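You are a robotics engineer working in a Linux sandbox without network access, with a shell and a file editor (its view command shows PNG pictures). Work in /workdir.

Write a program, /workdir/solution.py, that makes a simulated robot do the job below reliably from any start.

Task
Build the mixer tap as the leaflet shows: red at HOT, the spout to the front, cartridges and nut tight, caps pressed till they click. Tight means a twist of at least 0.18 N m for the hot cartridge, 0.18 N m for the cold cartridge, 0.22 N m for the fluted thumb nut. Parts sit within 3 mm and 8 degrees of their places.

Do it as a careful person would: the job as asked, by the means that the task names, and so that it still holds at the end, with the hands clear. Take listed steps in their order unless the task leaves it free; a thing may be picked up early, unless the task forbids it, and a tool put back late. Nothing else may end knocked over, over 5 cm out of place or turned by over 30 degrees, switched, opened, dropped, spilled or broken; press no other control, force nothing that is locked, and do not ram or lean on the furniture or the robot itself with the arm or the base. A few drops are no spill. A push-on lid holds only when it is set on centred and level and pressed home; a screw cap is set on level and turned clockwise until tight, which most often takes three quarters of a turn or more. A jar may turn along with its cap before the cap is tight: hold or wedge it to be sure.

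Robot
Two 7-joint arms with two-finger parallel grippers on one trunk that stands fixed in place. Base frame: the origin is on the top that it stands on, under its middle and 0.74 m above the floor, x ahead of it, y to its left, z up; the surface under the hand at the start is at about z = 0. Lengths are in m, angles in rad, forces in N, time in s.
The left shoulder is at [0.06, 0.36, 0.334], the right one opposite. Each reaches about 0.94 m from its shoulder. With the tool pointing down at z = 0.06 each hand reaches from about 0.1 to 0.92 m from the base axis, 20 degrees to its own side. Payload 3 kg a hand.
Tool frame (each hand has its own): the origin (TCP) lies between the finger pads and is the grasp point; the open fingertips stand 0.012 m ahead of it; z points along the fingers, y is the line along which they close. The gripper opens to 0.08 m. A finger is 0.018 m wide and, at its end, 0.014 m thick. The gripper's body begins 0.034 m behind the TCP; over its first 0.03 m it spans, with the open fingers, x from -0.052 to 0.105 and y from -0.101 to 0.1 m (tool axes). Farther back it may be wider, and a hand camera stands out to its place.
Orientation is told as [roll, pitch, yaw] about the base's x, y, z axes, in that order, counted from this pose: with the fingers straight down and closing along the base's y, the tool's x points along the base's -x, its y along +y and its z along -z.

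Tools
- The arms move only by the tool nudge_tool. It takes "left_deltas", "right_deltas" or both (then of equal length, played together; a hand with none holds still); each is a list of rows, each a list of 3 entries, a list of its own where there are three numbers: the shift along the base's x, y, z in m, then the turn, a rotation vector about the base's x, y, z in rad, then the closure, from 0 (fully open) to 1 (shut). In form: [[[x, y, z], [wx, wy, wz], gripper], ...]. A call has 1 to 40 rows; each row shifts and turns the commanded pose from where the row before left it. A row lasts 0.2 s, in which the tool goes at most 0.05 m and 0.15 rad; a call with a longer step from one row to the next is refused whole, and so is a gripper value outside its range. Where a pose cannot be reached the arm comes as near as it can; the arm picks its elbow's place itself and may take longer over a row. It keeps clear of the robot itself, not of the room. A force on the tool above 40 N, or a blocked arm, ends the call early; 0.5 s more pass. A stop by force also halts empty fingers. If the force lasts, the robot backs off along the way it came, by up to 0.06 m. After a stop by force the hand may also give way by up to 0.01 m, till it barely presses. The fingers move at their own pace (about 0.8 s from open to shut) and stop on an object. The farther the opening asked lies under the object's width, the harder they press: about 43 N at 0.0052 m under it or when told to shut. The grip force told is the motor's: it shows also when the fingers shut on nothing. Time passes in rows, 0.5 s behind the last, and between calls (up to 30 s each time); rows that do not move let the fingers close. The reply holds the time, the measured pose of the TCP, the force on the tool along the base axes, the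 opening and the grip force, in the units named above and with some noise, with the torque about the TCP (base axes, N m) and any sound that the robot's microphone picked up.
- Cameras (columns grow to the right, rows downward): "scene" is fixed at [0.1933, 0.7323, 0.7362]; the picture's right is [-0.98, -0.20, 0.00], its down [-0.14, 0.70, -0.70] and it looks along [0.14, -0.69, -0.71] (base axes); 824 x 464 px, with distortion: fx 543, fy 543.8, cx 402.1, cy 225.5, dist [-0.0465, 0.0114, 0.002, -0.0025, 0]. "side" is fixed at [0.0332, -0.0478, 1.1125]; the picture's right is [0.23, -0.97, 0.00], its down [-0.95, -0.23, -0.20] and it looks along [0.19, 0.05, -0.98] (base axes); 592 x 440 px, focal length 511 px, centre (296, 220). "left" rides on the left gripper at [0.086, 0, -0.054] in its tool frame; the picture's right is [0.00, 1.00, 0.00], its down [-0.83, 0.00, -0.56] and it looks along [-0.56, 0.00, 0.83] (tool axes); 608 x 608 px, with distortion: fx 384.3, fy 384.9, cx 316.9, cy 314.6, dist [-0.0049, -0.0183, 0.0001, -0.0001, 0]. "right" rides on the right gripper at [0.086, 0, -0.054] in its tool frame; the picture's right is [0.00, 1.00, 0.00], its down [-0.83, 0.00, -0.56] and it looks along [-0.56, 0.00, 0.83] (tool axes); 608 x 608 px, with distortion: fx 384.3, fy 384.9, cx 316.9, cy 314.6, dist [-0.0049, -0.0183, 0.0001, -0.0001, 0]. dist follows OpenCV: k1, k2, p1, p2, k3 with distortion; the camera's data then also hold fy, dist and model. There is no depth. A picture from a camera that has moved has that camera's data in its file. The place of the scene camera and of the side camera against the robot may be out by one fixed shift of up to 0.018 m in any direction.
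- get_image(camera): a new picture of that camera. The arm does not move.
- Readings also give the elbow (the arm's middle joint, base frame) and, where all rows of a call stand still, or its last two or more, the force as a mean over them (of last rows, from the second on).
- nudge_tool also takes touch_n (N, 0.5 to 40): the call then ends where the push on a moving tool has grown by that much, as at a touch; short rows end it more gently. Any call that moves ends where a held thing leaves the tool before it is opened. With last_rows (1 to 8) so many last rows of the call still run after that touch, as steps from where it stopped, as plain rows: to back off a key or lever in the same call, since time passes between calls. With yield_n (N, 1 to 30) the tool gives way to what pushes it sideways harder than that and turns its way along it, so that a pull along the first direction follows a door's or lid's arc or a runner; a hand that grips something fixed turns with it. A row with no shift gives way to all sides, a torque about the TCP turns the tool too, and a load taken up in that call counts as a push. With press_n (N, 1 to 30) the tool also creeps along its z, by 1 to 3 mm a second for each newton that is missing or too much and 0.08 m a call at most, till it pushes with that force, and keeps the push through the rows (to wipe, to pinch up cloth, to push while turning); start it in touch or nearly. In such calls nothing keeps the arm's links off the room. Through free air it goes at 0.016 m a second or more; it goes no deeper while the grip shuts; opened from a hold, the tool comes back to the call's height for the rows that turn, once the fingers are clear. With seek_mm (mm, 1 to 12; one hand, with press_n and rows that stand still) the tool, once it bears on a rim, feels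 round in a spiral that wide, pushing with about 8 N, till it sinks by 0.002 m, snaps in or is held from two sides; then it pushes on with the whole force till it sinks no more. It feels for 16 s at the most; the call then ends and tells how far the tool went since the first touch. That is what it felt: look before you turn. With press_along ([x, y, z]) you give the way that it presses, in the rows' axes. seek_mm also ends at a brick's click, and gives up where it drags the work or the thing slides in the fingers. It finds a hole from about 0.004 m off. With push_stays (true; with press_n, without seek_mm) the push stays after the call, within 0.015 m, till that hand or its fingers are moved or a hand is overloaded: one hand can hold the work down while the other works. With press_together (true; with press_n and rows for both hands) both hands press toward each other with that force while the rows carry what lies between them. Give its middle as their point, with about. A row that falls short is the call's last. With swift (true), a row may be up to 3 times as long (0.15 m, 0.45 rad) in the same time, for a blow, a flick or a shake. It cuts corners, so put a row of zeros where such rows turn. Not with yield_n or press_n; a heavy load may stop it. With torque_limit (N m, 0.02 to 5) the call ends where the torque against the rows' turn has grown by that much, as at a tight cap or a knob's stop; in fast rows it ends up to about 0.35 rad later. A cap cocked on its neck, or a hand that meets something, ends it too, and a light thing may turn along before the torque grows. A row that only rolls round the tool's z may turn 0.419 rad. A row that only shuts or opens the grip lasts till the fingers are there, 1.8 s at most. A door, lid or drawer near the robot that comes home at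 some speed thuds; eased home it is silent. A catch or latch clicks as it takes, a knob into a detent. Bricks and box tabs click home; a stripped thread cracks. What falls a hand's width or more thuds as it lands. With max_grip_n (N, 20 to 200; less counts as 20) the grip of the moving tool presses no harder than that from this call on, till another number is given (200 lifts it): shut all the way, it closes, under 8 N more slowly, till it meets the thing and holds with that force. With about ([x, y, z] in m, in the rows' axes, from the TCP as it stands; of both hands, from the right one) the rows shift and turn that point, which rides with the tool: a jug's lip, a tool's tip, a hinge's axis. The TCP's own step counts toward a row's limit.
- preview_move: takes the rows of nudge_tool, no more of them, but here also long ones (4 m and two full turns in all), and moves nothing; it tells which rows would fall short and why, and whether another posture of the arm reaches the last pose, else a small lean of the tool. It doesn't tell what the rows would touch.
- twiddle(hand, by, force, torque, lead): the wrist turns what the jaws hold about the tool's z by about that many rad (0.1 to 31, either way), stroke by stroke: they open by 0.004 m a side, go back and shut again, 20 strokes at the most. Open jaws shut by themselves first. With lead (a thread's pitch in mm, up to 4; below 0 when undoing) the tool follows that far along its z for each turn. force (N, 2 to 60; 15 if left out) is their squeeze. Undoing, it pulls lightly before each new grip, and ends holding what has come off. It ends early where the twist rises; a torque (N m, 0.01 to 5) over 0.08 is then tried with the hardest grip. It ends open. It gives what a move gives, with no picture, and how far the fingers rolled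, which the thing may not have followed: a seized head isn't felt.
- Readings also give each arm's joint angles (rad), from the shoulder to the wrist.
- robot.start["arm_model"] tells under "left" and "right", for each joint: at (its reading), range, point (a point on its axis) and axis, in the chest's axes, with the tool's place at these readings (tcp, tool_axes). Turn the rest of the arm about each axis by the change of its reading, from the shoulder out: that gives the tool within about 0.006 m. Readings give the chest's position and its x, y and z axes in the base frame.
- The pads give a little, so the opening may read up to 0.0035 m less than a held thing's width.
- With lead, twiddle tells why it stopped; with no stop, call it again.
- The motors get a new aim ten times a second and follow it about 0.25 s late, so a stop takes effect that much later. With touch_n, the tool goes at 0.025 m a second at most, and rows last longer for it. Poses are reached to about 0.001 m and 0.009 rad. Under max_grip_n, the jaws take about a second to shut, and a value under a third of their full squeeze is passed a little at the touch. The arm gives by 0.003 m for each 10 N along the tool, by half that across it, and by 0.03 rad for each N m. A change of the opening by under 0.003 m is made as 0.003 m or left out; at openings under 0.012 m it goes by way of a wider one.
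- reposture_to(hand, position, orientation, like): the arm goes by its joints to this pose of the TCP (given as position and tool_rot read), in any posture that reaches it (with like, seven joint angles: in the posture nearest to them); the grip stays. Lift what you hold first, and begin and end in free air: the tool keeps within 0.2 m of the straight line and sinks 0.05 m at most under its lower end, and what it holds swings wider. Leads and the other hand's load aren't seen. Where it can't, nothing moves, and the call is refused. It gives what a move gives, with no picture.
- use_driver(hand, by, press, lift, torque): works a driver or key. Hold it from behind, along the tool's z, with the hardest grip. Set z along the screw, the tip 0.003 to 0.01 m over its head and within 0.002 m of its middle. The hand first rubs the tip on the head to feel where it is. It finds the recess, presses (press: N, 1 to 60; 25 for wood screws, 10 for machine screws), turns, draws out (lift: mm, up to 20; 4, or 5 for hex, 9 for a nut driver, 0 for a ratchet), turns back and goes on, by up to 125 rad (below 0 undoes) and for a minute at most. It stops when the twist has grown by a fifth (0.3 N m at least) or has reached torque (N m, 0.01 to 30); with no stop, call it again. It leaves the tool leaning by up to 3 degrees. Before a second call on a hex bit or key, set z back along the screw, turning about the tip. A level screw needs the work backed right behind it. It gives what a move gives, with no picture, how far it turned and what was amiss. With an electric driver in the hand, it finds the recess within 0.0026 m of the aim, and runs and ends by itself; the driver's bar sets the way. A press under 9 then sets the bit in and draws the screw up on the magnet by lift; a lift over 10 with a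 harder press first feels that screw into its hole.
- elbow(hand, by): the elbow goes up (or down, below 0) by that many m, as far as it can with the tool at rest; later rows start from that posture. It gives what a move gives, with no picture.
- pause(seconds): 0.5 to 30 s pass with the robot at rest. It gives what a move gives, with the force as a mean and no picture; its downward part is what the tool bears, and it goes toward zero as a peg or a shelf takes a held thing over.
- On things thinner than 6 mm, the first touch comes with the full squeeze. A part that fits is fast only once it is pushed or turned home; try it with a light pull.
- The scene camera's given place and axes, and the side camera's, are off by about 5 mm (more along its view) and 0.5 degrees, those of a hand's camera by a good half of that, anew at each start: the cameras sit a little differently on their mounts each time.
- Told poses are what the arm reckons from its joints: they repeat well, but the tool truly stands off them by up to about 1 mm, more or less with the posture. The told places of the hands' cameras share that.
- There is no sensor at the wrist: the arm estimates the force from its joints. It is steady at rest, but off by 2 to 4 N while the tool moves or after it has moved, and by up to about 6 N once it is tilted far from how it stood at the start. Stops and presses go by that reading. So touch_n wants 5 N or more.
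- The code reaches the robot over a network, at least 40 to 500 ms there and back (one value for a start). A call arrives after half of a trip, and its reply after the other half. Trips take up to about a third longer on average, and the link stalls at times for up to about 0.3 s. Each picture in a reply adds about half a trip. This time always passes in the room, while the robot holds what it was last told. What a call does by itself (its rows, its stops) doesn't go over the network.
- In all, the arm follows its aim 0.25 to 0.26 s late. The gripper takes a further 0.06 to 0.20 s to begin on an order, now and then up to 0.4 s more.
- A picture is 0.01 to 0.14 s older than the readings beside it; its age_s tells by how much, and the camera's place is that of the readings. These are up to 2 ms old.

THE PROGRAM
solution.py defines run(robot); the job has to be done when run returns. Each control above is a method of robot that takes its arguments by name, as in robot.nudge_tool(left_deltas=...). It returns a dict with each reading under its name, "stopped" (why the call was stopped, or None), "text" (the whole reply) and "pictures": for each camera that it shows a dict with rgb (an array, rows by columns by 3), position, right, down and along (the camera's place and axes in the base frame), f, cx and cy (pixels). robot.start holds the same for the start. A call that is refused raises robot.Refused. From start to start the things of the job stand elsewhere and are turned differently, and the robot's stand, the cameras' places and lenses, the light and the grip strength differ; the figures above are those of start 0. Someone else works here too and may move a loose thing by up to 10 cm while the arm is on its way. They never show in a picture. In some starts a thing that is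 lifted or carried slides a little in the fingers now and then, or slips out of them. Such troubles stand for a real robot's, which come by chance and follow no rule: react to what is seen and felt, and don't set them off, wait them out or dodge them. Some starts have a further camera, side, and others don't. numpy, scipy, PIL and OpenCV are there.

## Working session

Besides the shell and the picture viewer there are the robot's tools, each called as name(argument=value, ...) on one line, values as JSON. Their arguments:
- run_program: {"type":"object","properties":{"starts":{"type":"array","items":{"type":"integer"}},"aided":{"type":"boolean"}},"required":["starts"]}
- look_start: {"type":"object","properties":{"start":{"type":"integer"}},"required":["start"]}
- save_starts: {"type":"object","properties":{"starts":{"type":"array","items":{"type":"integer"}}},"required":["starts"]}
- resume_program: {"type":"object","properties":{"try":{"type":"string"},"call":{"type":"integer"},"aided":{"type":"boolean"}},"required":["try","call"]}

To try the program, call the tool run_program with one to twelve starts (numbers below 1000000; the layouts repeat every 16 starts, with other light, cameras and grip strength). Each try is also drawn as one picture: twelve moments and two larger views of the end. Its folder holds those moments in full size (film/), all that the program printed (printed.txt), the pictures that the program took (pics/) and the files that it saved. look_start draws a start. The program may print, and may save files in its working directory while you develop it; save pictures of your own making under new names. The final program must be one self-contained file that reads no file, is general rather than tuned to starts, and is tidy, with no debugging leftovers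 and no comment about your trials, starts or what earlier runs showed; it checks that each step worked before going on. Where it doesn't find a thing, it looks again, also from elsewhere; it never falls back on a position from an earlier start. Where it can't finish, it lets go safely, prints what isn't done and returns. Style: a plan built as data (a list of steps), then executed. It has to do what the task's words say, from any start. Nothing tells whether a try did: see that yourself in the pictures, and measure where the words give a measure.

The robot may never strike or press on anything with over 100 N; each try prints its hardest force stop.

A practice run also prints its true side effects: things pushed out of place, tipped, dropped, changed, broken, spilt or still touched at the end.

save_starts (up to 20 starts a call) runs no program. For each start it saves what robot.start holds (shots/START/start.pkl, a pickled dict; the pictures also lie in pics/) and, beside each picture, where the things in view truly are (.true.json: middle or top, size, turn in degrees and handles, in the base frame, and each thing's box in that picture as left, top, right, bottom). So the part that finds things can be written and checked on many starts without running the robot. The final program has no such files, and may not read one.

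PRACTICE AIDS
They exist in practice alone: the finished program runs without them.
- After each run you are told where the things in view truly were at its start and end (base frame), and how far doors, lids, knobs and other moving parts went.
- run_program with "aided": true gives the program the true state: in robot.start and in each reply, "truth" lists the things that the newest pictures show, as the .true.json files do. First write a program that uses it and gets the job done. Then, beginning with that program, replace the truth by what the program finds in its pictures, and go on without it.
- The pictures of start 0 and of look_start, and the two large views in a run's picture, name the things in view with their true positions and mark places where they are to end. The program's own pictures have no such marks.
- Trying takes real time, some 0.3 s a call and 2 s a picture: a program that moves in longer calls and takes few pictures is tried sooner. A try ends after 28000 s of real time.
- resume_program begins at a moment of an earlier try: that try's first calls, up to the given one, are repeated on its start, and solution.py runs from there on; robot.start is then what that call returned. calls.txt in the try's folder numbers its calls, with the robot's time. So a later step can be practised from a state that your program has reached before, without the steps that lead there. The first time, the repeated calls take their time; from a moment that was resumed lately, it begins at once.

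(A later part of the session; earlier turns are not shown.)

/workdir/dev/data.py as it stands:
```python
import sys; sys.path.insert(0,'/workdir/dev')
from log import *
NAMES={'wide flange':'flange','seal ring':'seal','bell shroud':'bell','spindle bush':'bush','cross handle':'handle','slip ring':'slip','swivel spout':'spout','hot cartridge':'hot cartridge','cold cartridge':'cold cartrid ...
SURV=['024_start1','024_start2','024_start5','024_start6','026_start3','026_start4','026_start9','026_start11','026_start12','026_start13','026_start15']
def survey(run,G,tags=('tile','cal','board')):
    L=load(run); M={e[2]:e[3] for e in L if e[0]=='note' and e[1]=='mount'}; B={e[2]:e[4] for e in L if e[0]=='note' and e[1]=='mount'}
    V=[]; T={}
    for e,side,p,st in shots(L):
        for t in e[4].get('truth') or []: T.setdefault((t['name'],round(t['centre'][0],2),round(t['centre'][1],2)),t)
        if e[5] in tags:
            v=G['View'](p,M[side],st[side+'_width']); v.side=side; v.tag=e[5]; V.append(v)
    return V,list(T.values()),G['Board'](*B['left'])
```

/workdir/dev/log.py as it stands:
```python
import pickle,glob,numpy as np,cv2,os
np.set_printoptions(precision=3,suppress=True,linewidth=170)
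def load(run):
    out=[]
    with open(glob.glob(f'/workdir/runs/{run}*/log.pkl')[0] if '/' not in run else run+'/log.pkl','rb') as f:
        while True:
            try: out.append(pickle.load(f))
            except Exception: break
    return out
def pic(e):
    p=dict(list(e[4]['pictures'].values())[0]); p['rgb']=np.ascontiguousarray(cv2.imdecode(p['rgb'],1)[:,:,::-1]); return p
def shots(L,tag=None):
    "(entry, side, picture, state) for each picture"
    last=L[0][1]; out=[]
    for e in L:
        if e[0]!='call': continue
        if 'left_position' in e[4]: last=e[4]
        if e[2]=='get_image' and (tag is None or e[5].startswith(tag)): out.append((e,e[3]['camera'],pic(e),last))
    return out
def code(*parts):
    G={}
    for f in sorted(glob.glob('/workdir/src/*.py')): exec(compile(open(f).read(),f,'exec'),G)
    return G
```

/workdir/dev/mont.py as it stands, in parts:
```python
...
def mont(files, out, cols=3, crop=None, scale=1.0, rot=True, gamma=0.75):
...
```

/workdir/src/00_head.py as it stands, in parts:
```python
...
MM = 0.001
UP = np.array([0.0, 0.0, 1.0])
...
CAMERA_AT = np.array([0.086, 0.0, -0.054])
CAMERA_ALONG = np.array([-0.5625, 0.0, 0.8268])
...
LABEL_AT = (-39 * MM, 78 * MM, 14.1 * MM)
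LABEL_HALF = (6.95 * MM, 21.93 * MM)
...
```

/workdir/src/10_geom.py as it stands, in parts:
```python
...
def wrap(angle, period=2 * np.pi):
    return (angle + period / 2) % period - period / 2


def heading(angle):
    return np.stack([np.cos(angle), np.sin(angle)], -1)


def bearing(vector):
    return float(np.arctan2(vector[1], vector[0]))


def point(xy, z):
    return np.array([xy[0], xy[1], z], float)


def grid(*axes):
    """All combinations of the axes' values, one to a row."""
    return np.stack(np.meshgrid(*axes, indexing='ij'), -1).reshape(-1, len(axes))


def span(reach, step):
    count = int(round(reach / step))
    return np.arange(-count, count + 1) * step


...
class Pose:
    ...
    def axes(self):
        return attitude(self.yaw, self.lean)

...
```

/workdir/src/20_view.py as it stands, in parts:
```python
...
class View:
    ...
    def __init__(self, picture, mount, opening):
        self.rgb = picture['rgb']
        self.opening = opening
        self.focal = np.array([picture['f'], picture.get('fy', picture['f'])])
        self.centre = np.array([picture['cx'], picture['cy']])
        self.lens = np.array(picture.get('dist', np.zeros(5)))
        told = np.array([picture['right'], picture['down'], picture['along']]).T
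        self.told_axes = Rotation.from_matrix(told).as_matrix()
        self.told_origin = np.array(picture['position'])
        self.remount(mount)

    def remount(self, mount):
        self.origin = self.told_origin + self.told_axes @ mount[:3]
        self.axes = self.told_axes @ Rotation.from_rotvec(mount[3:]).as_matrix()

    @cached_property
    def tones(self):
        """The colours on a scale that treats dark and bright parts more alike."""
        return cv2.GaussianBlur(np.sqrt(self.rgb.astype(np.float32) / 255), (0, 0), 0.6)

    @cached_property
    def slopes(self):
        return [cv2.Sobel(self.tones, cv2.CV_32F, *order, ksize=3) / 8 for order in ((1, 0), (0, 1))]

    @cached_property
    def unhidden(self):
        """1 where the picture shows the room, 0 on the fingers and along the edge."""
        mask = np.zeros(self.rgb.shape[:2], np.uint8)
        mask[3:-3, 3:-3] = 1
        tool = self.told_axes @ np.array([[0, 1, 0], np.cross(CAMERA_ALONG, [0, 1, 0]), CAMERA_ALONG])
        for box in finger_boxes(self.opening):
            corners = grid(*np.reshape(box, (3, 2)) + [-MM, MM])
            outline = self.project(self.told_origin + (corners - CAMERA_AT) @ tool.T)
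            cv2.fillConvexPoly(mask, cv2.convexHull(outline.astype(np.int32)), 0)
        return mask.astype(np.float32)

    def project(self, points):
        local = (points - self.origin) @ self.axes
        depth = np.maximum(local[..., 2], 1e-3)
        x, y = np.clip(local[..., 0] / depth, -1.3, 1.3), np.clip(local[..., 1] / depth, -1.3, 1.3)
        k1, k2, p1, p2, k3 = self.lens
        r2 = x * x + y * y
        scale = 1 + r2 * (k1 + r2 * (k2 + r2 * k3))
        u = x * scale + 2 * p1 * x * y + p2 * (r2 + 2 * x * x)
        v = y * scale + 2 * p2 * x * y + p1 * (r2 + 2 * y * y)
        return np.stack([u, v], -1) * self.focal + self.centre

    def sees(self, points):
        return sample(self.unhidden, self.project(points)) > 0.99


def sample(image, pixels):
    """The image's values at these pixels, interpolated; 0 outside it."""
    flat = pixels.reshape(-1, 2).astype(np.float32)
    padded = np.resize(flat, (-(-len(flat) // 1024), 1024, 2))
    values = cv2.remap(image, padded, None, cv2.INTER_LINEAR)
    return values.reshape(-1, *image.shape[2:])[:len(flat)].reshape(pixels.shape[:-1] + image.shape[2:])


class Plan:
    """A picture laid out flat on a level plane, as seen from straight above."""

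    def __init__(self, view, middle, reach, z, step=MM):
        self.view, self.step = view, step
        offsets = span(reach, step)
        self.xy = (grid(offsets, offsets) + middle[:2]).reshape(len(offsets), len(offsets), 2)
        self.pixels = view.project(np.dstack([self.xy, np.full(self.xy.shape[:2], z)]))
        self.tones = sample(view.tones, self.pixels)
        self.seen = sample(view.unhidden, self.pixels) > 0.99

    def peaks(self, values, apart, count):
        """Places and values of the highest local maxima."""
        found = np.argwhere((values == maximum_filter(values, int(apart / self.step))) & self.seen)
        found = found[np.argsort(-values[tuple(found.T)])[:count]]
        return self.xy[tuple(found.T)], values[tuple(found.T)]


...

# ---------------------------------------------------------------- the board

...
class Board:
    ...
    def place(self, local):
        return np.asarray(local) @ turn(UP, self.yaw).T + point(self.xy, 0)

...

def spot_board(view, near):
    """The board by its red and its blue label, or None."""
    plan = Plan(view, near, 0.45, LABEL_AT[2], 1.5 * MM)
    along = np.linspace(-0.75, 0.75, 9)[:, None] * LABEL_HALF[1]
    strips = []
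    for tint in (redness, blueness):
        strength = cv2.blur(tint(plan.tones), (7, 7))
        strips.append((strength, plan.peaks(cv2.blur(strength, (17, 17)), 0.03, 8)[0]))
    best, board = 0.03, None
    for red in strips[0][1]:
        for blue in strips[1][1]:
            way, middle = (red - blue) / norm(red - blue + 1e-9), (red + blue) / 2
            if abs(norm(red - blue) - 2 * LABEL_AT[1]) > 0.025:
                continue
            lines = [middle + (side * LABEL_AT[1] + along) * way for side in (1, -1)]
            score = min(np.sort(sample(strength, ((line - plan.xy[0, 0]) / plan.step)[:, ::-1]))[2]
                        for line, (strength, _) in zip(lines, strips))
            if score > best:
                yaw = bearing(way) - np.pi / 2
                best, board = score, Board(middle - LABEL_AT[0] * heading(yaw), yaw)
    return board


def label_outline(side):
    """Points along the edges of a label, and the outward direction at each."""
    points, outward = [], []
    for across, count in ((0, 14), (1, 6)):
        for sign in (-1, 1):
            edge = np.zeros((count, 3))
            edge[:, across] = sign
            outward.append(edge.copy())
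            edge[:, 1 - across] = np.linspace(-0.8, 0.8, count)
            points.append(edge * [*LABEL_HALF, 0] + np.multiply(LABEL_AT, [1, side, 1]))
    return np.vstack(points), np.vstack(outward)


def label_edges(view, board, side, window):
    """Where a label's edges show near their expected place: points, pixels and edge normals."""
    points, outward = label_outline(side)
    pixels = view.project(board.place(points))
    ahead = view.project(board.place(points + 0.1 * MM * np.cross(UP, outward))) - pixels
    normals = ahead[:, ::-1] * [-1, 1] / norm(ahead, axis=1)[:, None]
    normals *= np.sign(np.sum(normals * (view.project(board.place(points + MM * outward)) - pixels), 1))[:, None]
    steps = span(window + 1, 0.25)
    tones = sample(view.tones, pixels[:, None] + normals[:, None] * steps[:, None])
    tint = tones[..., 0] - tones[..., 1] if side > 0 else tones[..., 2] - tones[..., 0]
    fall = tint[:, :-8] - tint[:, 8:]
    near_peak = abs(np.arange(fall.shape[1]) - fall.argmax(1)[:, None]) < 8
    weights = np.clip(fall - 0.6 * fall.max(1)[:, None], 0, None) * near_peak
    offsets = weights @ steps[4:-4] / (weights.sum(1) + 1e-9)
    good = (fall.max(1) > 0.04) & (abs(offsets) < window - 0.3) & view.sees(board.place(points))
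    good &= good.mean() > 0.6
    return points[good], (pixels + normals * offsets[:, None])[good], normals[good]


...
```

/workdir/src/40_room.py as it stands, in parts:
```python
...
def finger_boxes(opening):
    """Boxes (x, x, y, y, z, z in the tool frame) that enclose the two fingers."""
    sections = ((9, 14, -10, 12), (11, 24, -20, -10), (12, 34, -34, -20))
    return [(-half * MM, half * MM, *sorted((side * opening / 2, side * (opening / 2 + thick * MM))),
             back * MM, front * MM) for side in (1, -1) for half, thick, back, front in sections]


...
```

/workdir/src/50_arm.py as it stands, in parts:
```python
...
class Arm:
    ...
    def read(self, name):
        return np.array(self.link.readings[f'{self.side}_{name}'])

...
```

View /workdir/tmp/m.png

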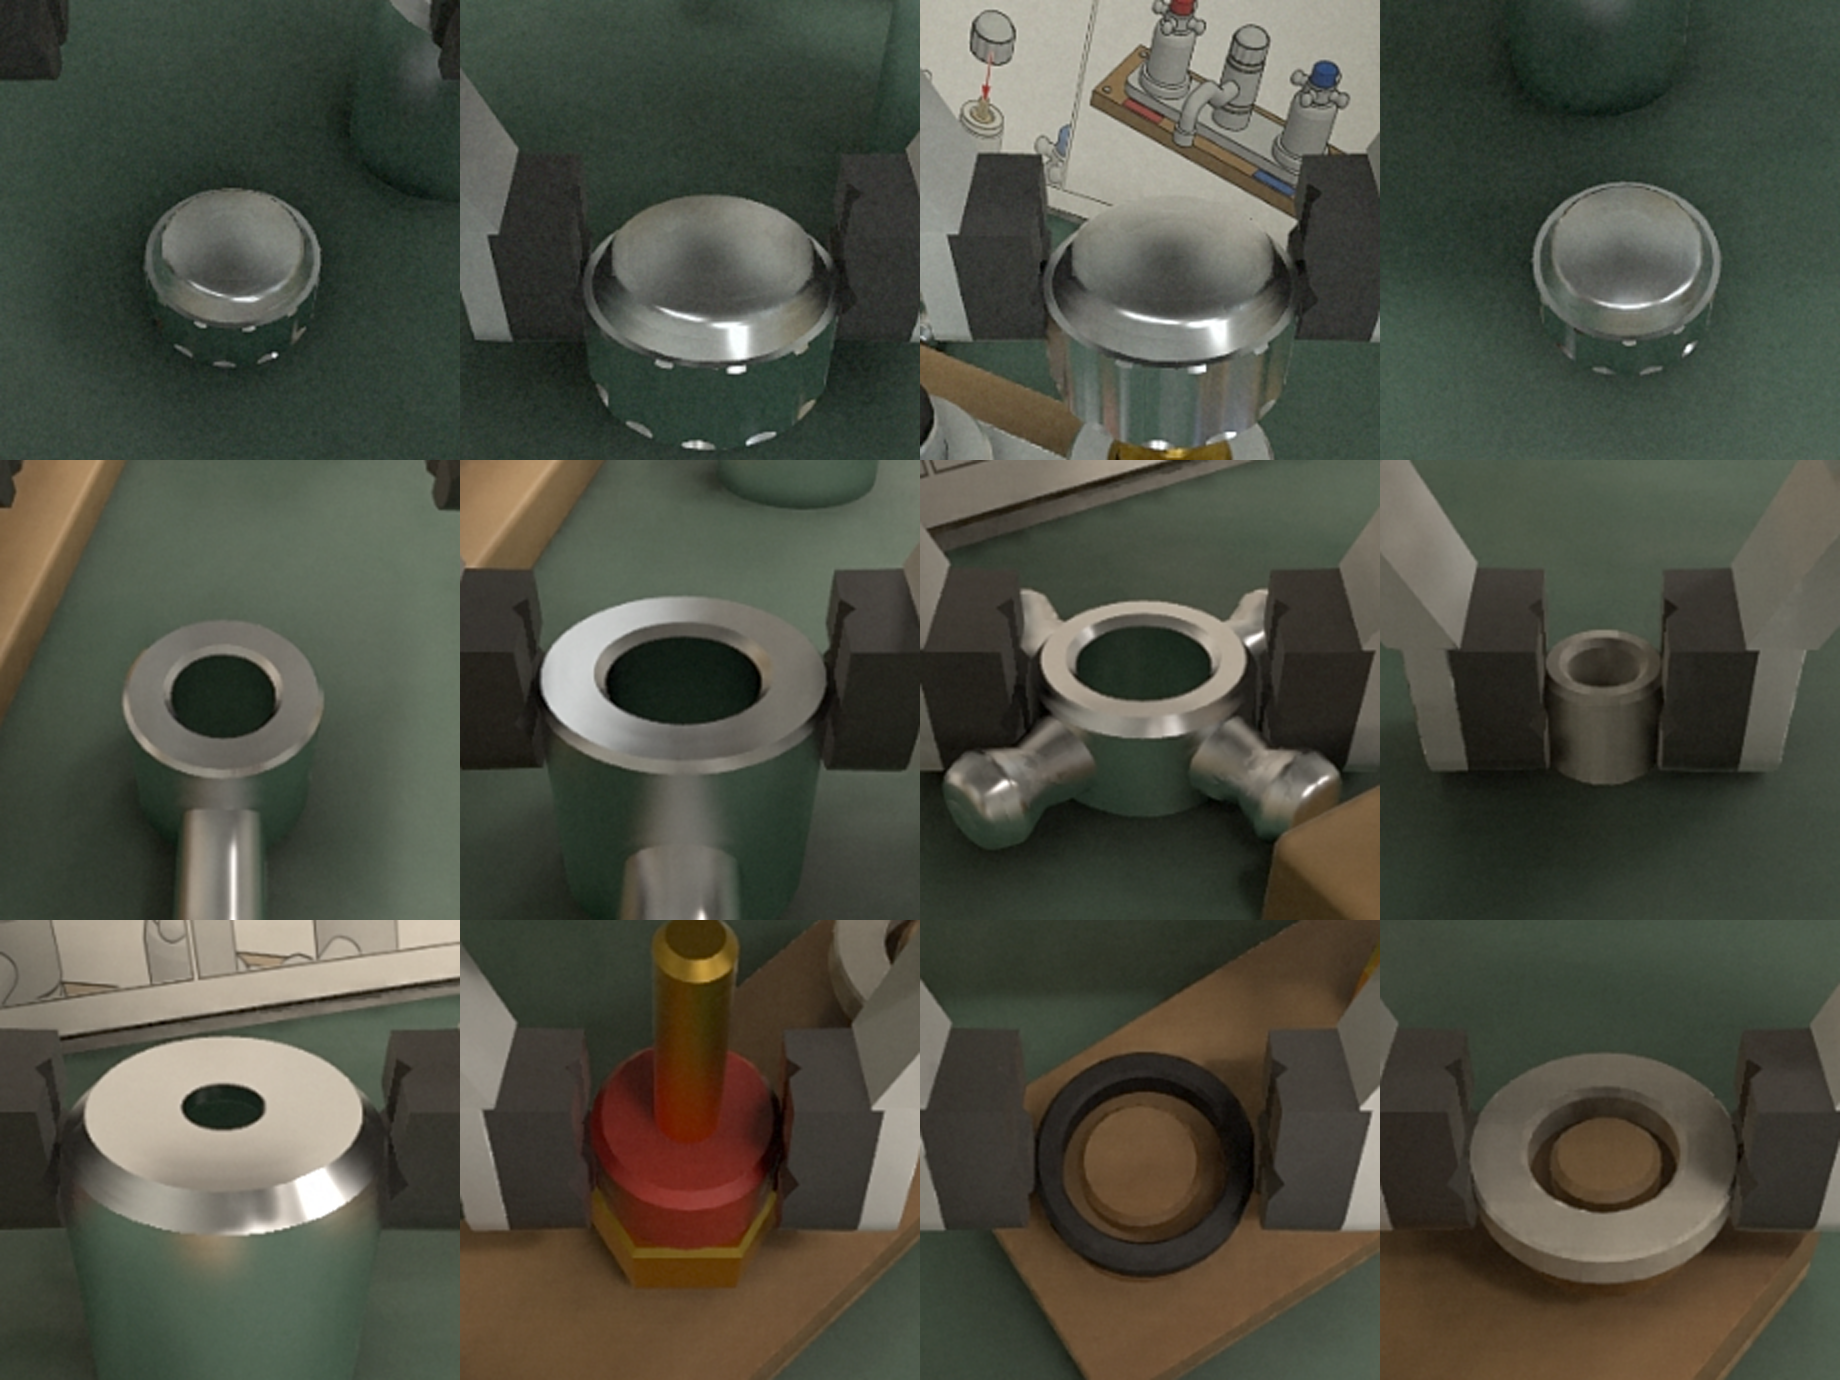

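```bash
cd /workdir && python - <<'E'
s=open('src/20_view.py').read()
a=s.index("    @cached_property\n    def tones"); b=s.index("    @cached_property\n    def slopes")
s=s[:a]+'''    def from_tool(self, points):
        """Points given in the tool's frame, in the base frame."""
        camera = np.array([[0, 1, 0], np.cross(CAMERA_ALONG, [0, 1, 0]), CAMERA_ALONG])
        return self.told_origin + (points - CAMERA_AT) @ (self.told_axes @ camera).T

    @cached_property
    def tones(self):
        """The colours, balanced on the white of the fingers and scaled so that a middling one is 1."""
        tones = cv2.GaussianBlur(np.sqrt(self.rgb.astype(np.float32) / 255), (0, 0), 0.6)
        aside = self.opening / 2 + np.array([17, 19, 21]) * MM
        white = np.median(sample(tones, self.project(self.from_tool(
            grid([8 * MM], np.r_[aside, -aside], np.array([-24, -22, -20]) * MM)))), 0)
        balance = np.clip(white / max(white[1], 1e-3), 0.88, 1.08)
        return tones / (balance * np.median(tones[::4, ::4, 1])).astype(np.float32)

'''+s[b:]
s=s.replace("""        tool = self.told_axes @ np.array([[0, 1, 0], np.cross(CAMERA_ALONG, [0, 1, 0]), CAMERA_ALONG])
        for box in finger_boxes(self.opening):
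            corners = grid(*np.reshape(box, (3, 2)) + [-MM, MM])
            outline = self.project(self.told_origin + (corners - CAMERA_AT) @ tool.T)
""","""        for box in finger_boxes(self.opening):
            outline = self.project(self.from_tool(grid(*np.reshape(box, (3, 2)))))
""")
a=s.index("class Plan:"); b=s.index("# ---------------------------------------------------------------- the board")
s=s[:a]+'''class Area:
    """A grid over a part of the table, on which pictures are laid out as seen from straight above."""

    def __init__(self, middle, reach, step):
        self.step = step
        xs, ys = (m + span(r, step) for m, r in zip(middle, np.broadcast_to(reach, 2)))
        self.xy = grid(xs, ys).reshape(len(xs), len(ys), 2).astype(np.float32)

    def points(self, z):
        return np.dstack([self.xy, np.full(self.xy.shape[:2], z, np.float32)])

    def lay_out(self, view, z):
        """The view's colours on the level plane at this height, and where it shows that plane."""
        pixels = view.project(self.points(z))
        return sample(view.tones, pixels), sample(view.unhidden, pixels) > 0.99

    def value_at(self, values, xy):
        return sample(values, ((xy - self.xy[0, 0]) / self.step)[..., ::-1])

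    def peaks(self, values, apart, count):
        """The highest local maxima above 0, as pairs of a value and a place."""
        found = np.argwhere((values == maximum_filter(values, int(apart / self.step))) & (values > 0))
        found = found[np.argsort(-values[tuple(found.T)])[:count]]
        return [(float(values[i, j]), self.xy[i, j].astype(float)) for i, j in found]


def red(tones):
    return tones[..., 0] - np.maximum(tones[..., 1], tones[..., 2])


def blue(tones):
    return tones[..., 2] - np.maximum(tones[..., 0], tones[..., 1])


def pale(tones):
    return 2 * np.minimum(tones[..., 0], tones[..., 2]) - tones[..., 1]


def dark(tones):
    return -np.maximum(tones[..., 0], tones[..., 1])


def brown(tones):
    return np.minimum(2 * (tones[..., 0] - tones[..., 1]), 2 * (tones[..., 1] - tones[..., 2]))


'''+s[b:]
a=s.index("def spot_board"); b=s.index("def label_outline")
s=s[:a]+'''def spot_board(view, near):
    """The board by its red and its blue label, or None."""
    area = Area(near, 0.45, 1.5 * MM)
    tones, _ = area.lay_out(view, LABEL_AT[2])
    reds, blues = (cv2.blur(np.clip(tint(tones), 0, None), (7, 7)) for tint in (red, blue))
    along = LABEL_AT[1] + np.linspace(-0.75, 0.75, 9)[:, None] * LABEL_HALF[1]
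    best, board = 0.06, None
    for _, hot in area.peaks(cv2.blur(reds, (17, 17)), 0.03, 10):
        for _, cold in area.peaks(cv2.blur(blues, (17, 17)), 0.03, 6):
            if abs(norm(hot - cold) - 2 * LABEL_AT[1]) < 0.025:
                way, middle = (hot - cold) / norm(hot - cold), (hot + cold) / 2
                score = min(np.sort(area.value_at(reds, middle + along * way))[2] / 2,
                            np.sort(area.value_at(blues, middle - along * way))[2])
                if score > best:
                    yaw = bearing(way) - np.pi / 2
                    best, board = score, Board(middle - LABEL_AT[0] * heading(yaw), yaw)
    return board


'''+s[b:]
s=s.replace("fall.max(1) > 0.04","fall.max(1) > 0.07")
s=s.replace("""        local = (points - self.origin) @ self.axes
""","""        local = (points - self.origin).astype(np.float32) @ self.axes.astype(np.float32)
""").replace("k1, k2, p1, p2, k3 = self.lens\n","k1, k2, p1, p2, k3 = self.lens\n")
open('src/20_view.py','w').write(s)
E
grep -n "astype(np.float32) @" src/20_view.py
python - <<'E'
s=open('/workdir/src/20_view.py').read()
s=s.replace("""        local = (points - self.origin).astype(np.float32) @ self.axes.astype(np.float32)
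""","""        local = (points - self.origin.astype(points.dtype)) @ self.axes.astype(points.dtype)
""").replace("self.lens = np.array(picture.get('dist', np.zeros(5)))","self.lens = [float(k) for k in picture.get('dist', [0] * 5)]")
s=s.replace("""        return np.stack([u, v], -1) * self.focal + self.centre""","""        return np.stack([u * self.focal[0] + self.centre[0], v * self.focal[1] + self.centre[1]], -1)""")
s=s.replace("self.focal = np.array([picture['f'], picture.get('fy', picture['f'])])","self.focal = float(picture['f']), float(picture.get('fy', picture['f']))").replace("self.centre = np.array([picture['cx'], picture['cy']])","self.centre = float(picture['cx']), float(picture['cy'])")
open('/workdir/src/20_view.py','w').write(s)
E
cat > tmp/t6.py <<'E'
import sys,time; sys.path.insert(0,'/workdir/dev')
from data import *; from mont import mont
G=code(); globals().update(G)
K={'flange':(pale,9.5,[(18,13),(22,27.5)]),'bell':(pale,42,[(8.5,2),(14.5,22)]),'bush':(pale,12,[(6,2),(6,10.5)]),'handle':(pale,13,[(10.5,5.5),(10.5,17)]),
'cap':(red,10,[(8,14.5),(1,14.5)]),'bcap':(blue,10,[(8,14.5),(1,14.5)]),'hot cartridge':(red,36,[(8.5,18)]),'cold cartridge':(blue,36,[(8.5,18)]),'slip':(pale,29,[(12.5,6),(14.5,20)]),'seal':(dark,28,[(13.3,5.5),(13.3,18.5)]),
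'spout':(pale,31.5,[(13,6),(15.5,21)]),'nut':(pale,15,[(11,20),(2,20)])}
def fmap(area,view,tint,z,pairs):
    tones,seen=area.lay_out(view,z*MM); ch=tint(tones); m=int(max(max(p) for p in pairs)*MM/area.step)+1; H,W=ch.shape
    P=np.pad(ch,m); dirs=heading(np.arange(16)*np.pi/8+.1); out=[]
    sh=lambda o:P[m+o[0]:m+o[0]+H,m+o[1]:m+o[1]+W]
    for a,b in pairs:
        A,B=(np.rint(dirs*r*MM/area.step).astype(int) for r in (a,b))
        c0=.3 if tint is red else .15
        out.append(sum(np.clip(sh(p)-sh(q),-c0,c0) for p,q in zip(A,B))/(16*c0))
    ok=cv2.erode(seen.astype(np.uint8),np.ones((2*m-3,2*m-3)))
    d=area.points(z*MM)-view.origin.astype(np.float32); w=ok*(d[...,2]**2/(d*d).sum(-1))**3
    return np.min(out,0),w
R={}
for run in SURV:
    V,T,B=survey(run,G,('tile',)); t0=time.time()
    area=Area([.33,B.xy[1]],(.34,.6),1.5*MM); loc=(area.xy-B.xy)
    free=~((abs(loc[...,0])<.048)&(abs(loc[...,1])<.12))&~((loc[...,0]>.19)&(abs(loc[...,1])<.2))
    for sy in (1,-1): free&=norm(area.xy-[.06,.36*sy],axis=-1)>.1
    free&=norm(area.xy,axis=-1)>.06
    TT=[]
    for t in T:
        c=np.array(t['centre'][:2]); a=np.radians(t['yaw'])
        if 'spout' in t['name']: TT+=[('spout',c+s*.05*np.array([-np.sin(a),np.cos(a)])) for s in (1,-1)]
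        else: TT.append((NAMES[t['name']],c))
    for k,(tint,z,pairs) in K.items():
        M=[fmap(area,v,tint,z,pairs) for v in V]; S=sum(s*w for s,w in M)/(sum(w for s,w in M)+.05)*free
        for val,xy in area.peaks(S,.03,7):
            n,c=min(TT,key=lambda t:norm(t[1]-xy)); d=norm(c-xy)
            R.setdefault(k,[]).append((n if d<.006 else '~'+n if d<.03 else '?',round(val,2),run[-2:],xy.round(3).tolist(),round(d*1000,1)))
    print(run,round(time.time()-t0,1),end='; ')
print()
for k,l in R.items():
    tr=sorted(x[1] for x in l if x[0]==k); print(k,len(tr),tr[:5],'err',max([x[4] for x in l if x[0]==k]+[0]))
    o={}
    for x in sorted(l,key=lambda x:-x[1]):
        if x[0]!=k: o.setdefault(x[0],[]).append(x[1])
    print('     ',{a:b[:14 if a=='?' else 2] for a,b in o.items() if b[0]>.3})
E
python tmp/t6.py
```

```text
51:        local = (points - self.origin).astype(np.float32) @ self.axes.astype(np.float32)
024_start1 3.7; 024_start2 3.7; 024_start5 3.9; 024_start6 3.4; 026_start3 3.8; 026_start4 3.7; 026_start9 3.5; 026_start11 3.7; 026_start12 3.4; 026_start13 3.4; 026_start15 3.5; 
flange 22 [0.94, 0.94, 0.94, 0.95, 0.95] err 2.5
      {'~handle': [0.39, 0.36], '?': [0.39, 0.34, 0.32, 0.32, 0.31, 0.31, 0.3]}
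bell 22 [0.91, 0.92, 0.93, 0.94, 0.94] err 3.1
      {'~spout': [0.94, 0.48], 'spout': [0.9, 0.64], '~handle': [0.74, 0.39], 'handle': [0.65], '?': [0.56, 0.53, 0.52, 0.51, 0.46, 0.44, 0.44, 0.42, 0.41, 0.41, 0.4, 0.38, 0.37], 'slip': [0.51, 0.5], '~slip': [0.51, 0.5], '~flange': [0.41, 0.4]}
bush 22 [0.92, 0.93, 0.95, 0.96, 0.97] err 2.0
      {'?': [0.46, 0.46, 0.46, 0.42, 0.4, 0.39, 0.39, 0.38, 0.37, 0.37, 0.36, 0.35, 0.33, 0.32], '~spout': [0.43, 0.31], '~handle': [0.42, 0.42], '~cold cartridge': [0.35, 0.32], '~bell': [0.34, 0.31], 'bell': [0.34], '~slip': [0.33, 0.33], 'seal': [0.32, 0.31], 'cap': [0.32], '~flange': [0.31]}
handle 22 [0.56, 0.65, 0.66, 0.66, 0.67] err 2.9
      {'~bell': [0.61, 0.49], '?': [0.58, 0.43, 0.39, 0.36, 0.32, 0.31, 0.31, 0.31, 0.3, 0.3, 0.3, 0.29, 0.29, 0.29], '~handle': [0.43, 0.39], '~cold cartridge': [0.37], '~spout': [0.37, 0.31], '~flange': [0.33, 0.31]}
cap 11 [0.95, 0.95, 0.95, 0.96, 0.96] err 3.3
      {'hot cartridge': [0.59, 0.55], '~seal': [0.44, 0.41], '~cold cartridge': [0.42, 0.42], '~slip': [0.41, 0.39], '?': [0.35, 0.32]}
bcap 0 [] err 0
      {'?': [0.97, 0.97, 0.97, 0.97, 0.97, 0.97, 0.96, 0.96, 0.96, 0.96, 0.96, 0.82, 0.81, 0.56], 'cold cartridge': [0.67, 0.62], '~cold cartridge': [0.52, 0.4], '~slip': [0.42, 0.39], '~seal': [0.41, 0.37], '~bush': [0.35]}
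hot cartridge 11 [0.85, 0.86, 0.87, 0.88, 0.92] err 4.0
      {'~cap': [0.94, 0.63], 'cap': [0.66, 0.61], '~cold cartridge': [0.47, 0.46], '?': [0.43, 0.43, 0.41, 0.4, 0.38, 0.38, 0.37, 0.36, 0.36, 0.36, 0.35, 0.35, 0.35, 0.34], '~seal': [0.42, 0.41]}
cold cartridge 11 [0.84, 0.84, 0.86, 0.87, 0.88] err 5.8
      {'?': [0.75, 0.72, 0.72, 0.7, 0.7, 0.7, 0.63, 0.6, 0.58, 0.58, 0.57, 0.55, 0.53, 0.51], '~handle': [0.51], 'bell': [0.5, 0.48], '~slip': [0.42, 0.41], '~bush': [0.39], '~hot cartridge': [0.38, 0.35], '~flange': [0.36]}
slip 22 [0.96, 0.96, 0.96, 0.96, 0.96] err 3.1
      {'spout': [0.95, 0.94], 'handle': [0.69, 0.63], 'bell': [0.6, 0.59], '~bell': [0.55, 0.5], '?': [0.46, 0.44, 0.36, 0.34, 0.33, 0.33, 0.31, 0.3], '~handle': [0.44, 0.41], '~flange': [0.44, 0.39], '~spout': [0.37, 0.32]}
seal 22 [0.83, 0.87, 0.89, 0.9, 0.91] err 2.4
      {'flange': [0.64, 0.53], 'cap': [0.57, 0.34], '~seal': [0.47, 0.4], '~handle': [0.44, 0.43], '~flange': [0.44, 0.4], '?': [0.43, 0.43, 0.42, 0.42, 0.38, 0.38, 0.35, 0.34, 0.32, 0.32, 0.31], '~spout': [0.41, 0.4], '~slip': [0.39, 0.39], '~hot cartridge': [0.36], '~cold cartridge': [0.32]}
spout 11 [0.87, 0.89, 0.89, 0.9, 0.9] err 2.7
      {'slip': [0.97, 0.97], 'bell': [0.68, 0.63], '~bell': [0.53], '~handle': [0.48, 0.43], 'handle': [0.44], '?': [0.42, 0.4, 0.38, 0.37, 0.37, 0.37, 0.36, 0.34, 0.33, 0.32], '~spout': [0.41, 0.37], '~flange': [0.4, 0.37]}
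nut 0 [] err 0
      {'?': [0.98, 0.97, 0.97, 0.97, 0.96, 0.96, 0.96, 0.96, 0.96, 0.95, 0.95, 0.75, 0.73, 0.71], '~hot cartridge': [0.72, 0.67], '~spout': [0.64, 0.61], '~cold cartridge': [0.63, 0.54], '~seal': [0.62, 0.58], '~bell': [0.61, 0.58], 'handle': [0.6], '~flange': [0.57, 0.55], 'bell': [0.52]}
```

```bash
cd /workdir && cat > tmp/t7.py <<'E'
import sys,time; sys.path.insert(0,'/workdir/dev')
from data import *; from mont import mont
G=code(); globals().update(G)
ims=[]
for run in ['024_start6','026_start13','026_start12','024_start1']:
    V,T,B=survey(run,G,('tile',))
    area=Area([.4,B.xy[1]],(.5,.85),2*MM); S=0;W=0
    for v in V:
        t,seen=area.lay_out(v,0); d=area.points(0)-v.origin.astype(np.float32); w=seen*(d[...,2]**2/(d*d).sum(-1))**6; S=S+t*w[...,None]; W=W+w
    im=np.ascontiguousarray((np.clip(S/(W[...,None]+1e-9)/1.7,0,1)**1.5*255).astype(np.uint8)[::-1,::-1,::-1])
    for dy in (-.7,.7): c=int(425-dy/.002); im[:,c]=(0,255,255)
    for dx in (.15,.2): r=int(250-(B.xy[0]+dx-.4)/.002); im[r,::4]=(0,0,255)
    ims.append(im)
mont(ims,'tmp/m.png',cols=2,rot=False,gamma=1)
# wall by plane sweep
for run in ['024_start6','026_start13','026_start11']:
    V,T,B=survey(run,G,('tile','board','cal')); best=[]
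    for dy in np.arange(.68,.9,.005):
        P=grid(np.arange(0.0,.8,.004),[B.xy[1]+dy],np.arange(0.0,.2,.004)).astype(np.float32); I=[]
        for v in V:
            ok=v.sees(P)&((P-v.origin)@v.axes[:,2]>.05); t=sample(v.tones,v.project(P)); ok&=t[:,0]>t[:,1]; I.append((t[:,1],ok))
        cs=[np.corrcoef(a[p&q],b[p&q])[0,1] for i,(a,p) in enumerate(I) for b,q in I[:i] if (p&q).sum()>300]
        if cs: best.append((round(float(np.mean(cs)),2),round(dy,3),len(cs)))
    print(run,sorted(best)[-3:])
E
python tmp/t7.py
```

```text
024_start6 []
026_start13 []
026_start11 []
```

View /workdir/tmp/m.png

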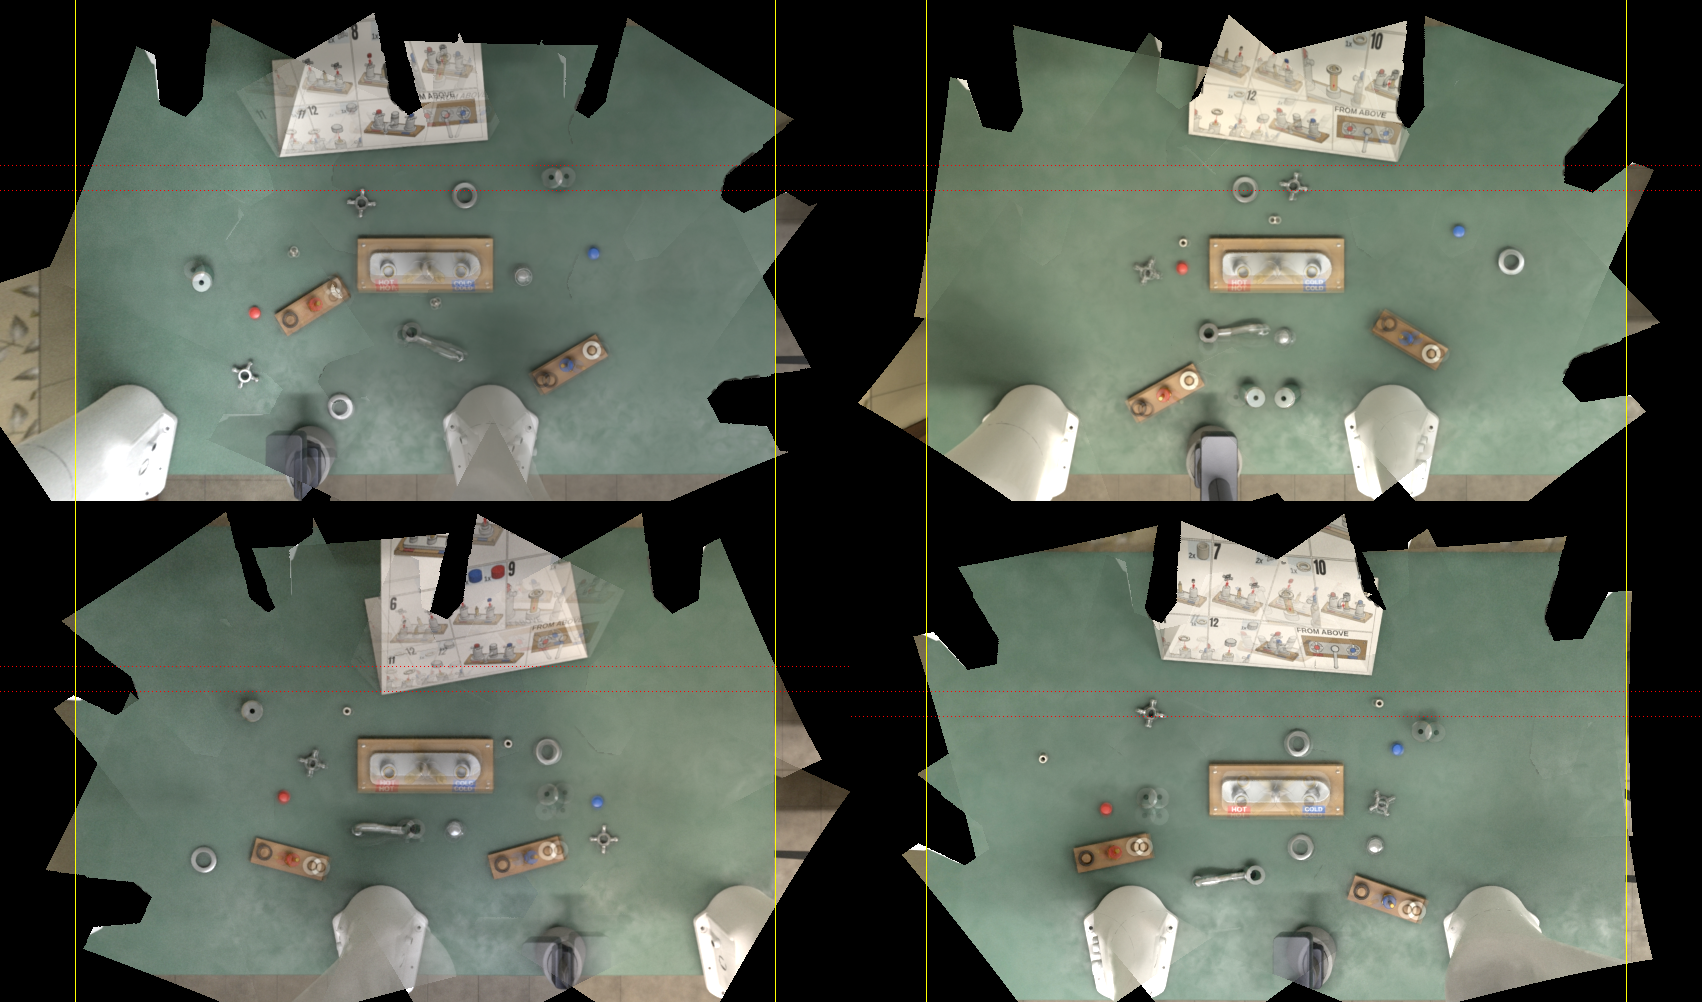

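```bash
cd /workdir && cat > tmp/t8.py <<'E'
import sys,time; sys.path.insert(0,'/workdir/dev')
from data import *; from mont import mont
G=code(); globals().update(G)
def plane(v,o,e1,e2,r1,r2,res):
    a=np.arange(*r1,res); b=np.arange(r2[1],r2[0],-res); P=o+a[None,:,None]*e1+b[:,None,None]*e2
    im=np.ascontiguousarray((np.clip(sample(v.tones,v.project(P))/1.8,0,1)**1.5*255).astype(np.uint8)[...,::-1])
    for i,x in enumerate(a):
        if abs(wrap(x,.01))<res/2: im[::(2 if abs(x)<res else 6),i]=(0,255,255)
    for i,x in enumerate(b):
        if abs(wrap(x,.01))<res/2: im[i,::(2 if abs(x)<res else 6)]=(0,255,255)
    return im
ims=[];ims2=[]
for run in SURV:
    V,T,B=survey(run,G)
    sp=[t for t in T if 'spout' in t['name']][0]; a=np.radians(sp['yaw']); e=np.array([-np.sin(a),np.cos(a),0]); c=point(sp['centre'],0); n=np.cross(e,UP)
    for v in V:
        d=c+.02*UP-v.origin
        if abs(d@n)/norm(d)>.72 and v.sees(c+np.array([e*.07,-e*.07,.046*UP])).all() and norm(d)<.3: ims.append(plane(v,c+.05*e,-e,UP,(-.03,.13),(-.01,.06),.00033)); break
V,T,B=survey('026_start13',G); ex,ey=np.eye(3)[:2]
v=[v for v in V if v.tag=='cal'][0]
ims2.append(plane(v,point(B.xy,.014),ey,ex,(0,.16),(-.07,.07),.00033))
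t=[t for t in T if 'cold' in t['name']][0]; c=point(t['centre'],.018); a=np.radians(t['yaw']); v=min(V,key=lambda v:norm((v.origin-c)[:2])); e=point(heading(a),0)
ims2.append(plane(v,c,e,np.cross(UP,e),(-.08,.08),(-.07,.07),.00033))
t=[t for t in T if 'handle' in t['name']][1]; c=point(t['centre'],.007); a=np.radians(t['yaw']); v=min(V,key=lambda v:norm((v.origin-c)[:2])); e=point(heading(a),0)
ims2.append(plane(v,c,e,np.cross(UP,e),(-.04,.04),(-.035,.035),.000165))
print(len(ims)); mont(ims[:6],'tmp/a.png',cols=3,rot=False,gamma=1); mont(ims2,'tmp/b.png',cols=3,rot=False,gamma=1); mont(['tmp/a.png','tmp/b.png'],'tmp/m.png',cols=1,rot=False,gamma=1)
E
python tmp/t8.py
```

```text
0Traceback (most recent call last):
  File "/workdir/tmp/t8.py", line 26, in <module>
    print(len(ims)); mont(ims[:6],'tmp/a.png',cols=3,rot=False,gamma=1); mont(ims2,'tmp/b.png',cols=3,rot=False,gamma=1); mont(['tmp/a.png','tmp/b.png'],'tmp/m.png',cols=1,rot=False,gamma=1)
                     ~~~~^^^^^^^^^^^^^^^^^^^^^^^^^^^^^^^^^^^^^^^^^^^^^^
  File "/workdir/dev/mont.py", line 13, in mont
    h=max(i.shape[0] for i in ims); w=max(i.shape[1] for i in ims)
ValueError: max() iterable argument is empty
```

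View /workdir/tmp/m.png

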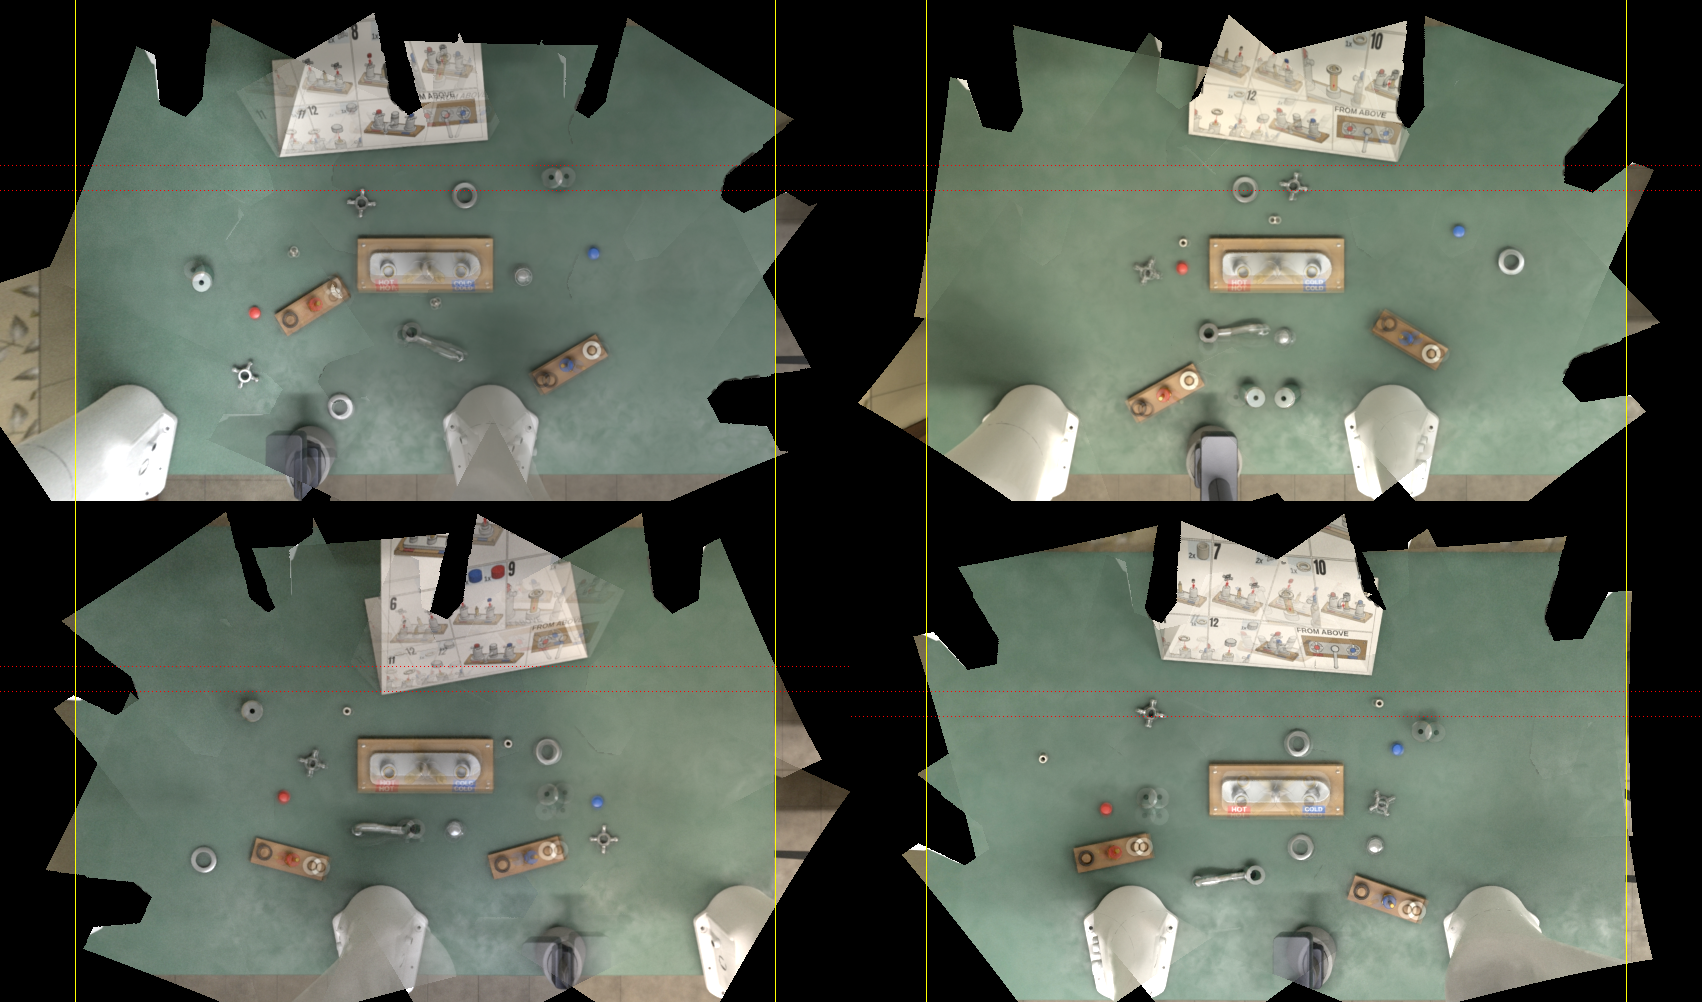

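```bash
cd /workdir && sed -i 's/abs(d@n)\/norm(d)>.72/abs(d@n)\/norm(d)>.55/; s/norm(d)<.3:/norm(d)<.42:/; s/point(sp\[.centre.\],0)/point(sp["centre"],0)/' tmp/t8.py && python tmp/t8.py
```

```text
9
```

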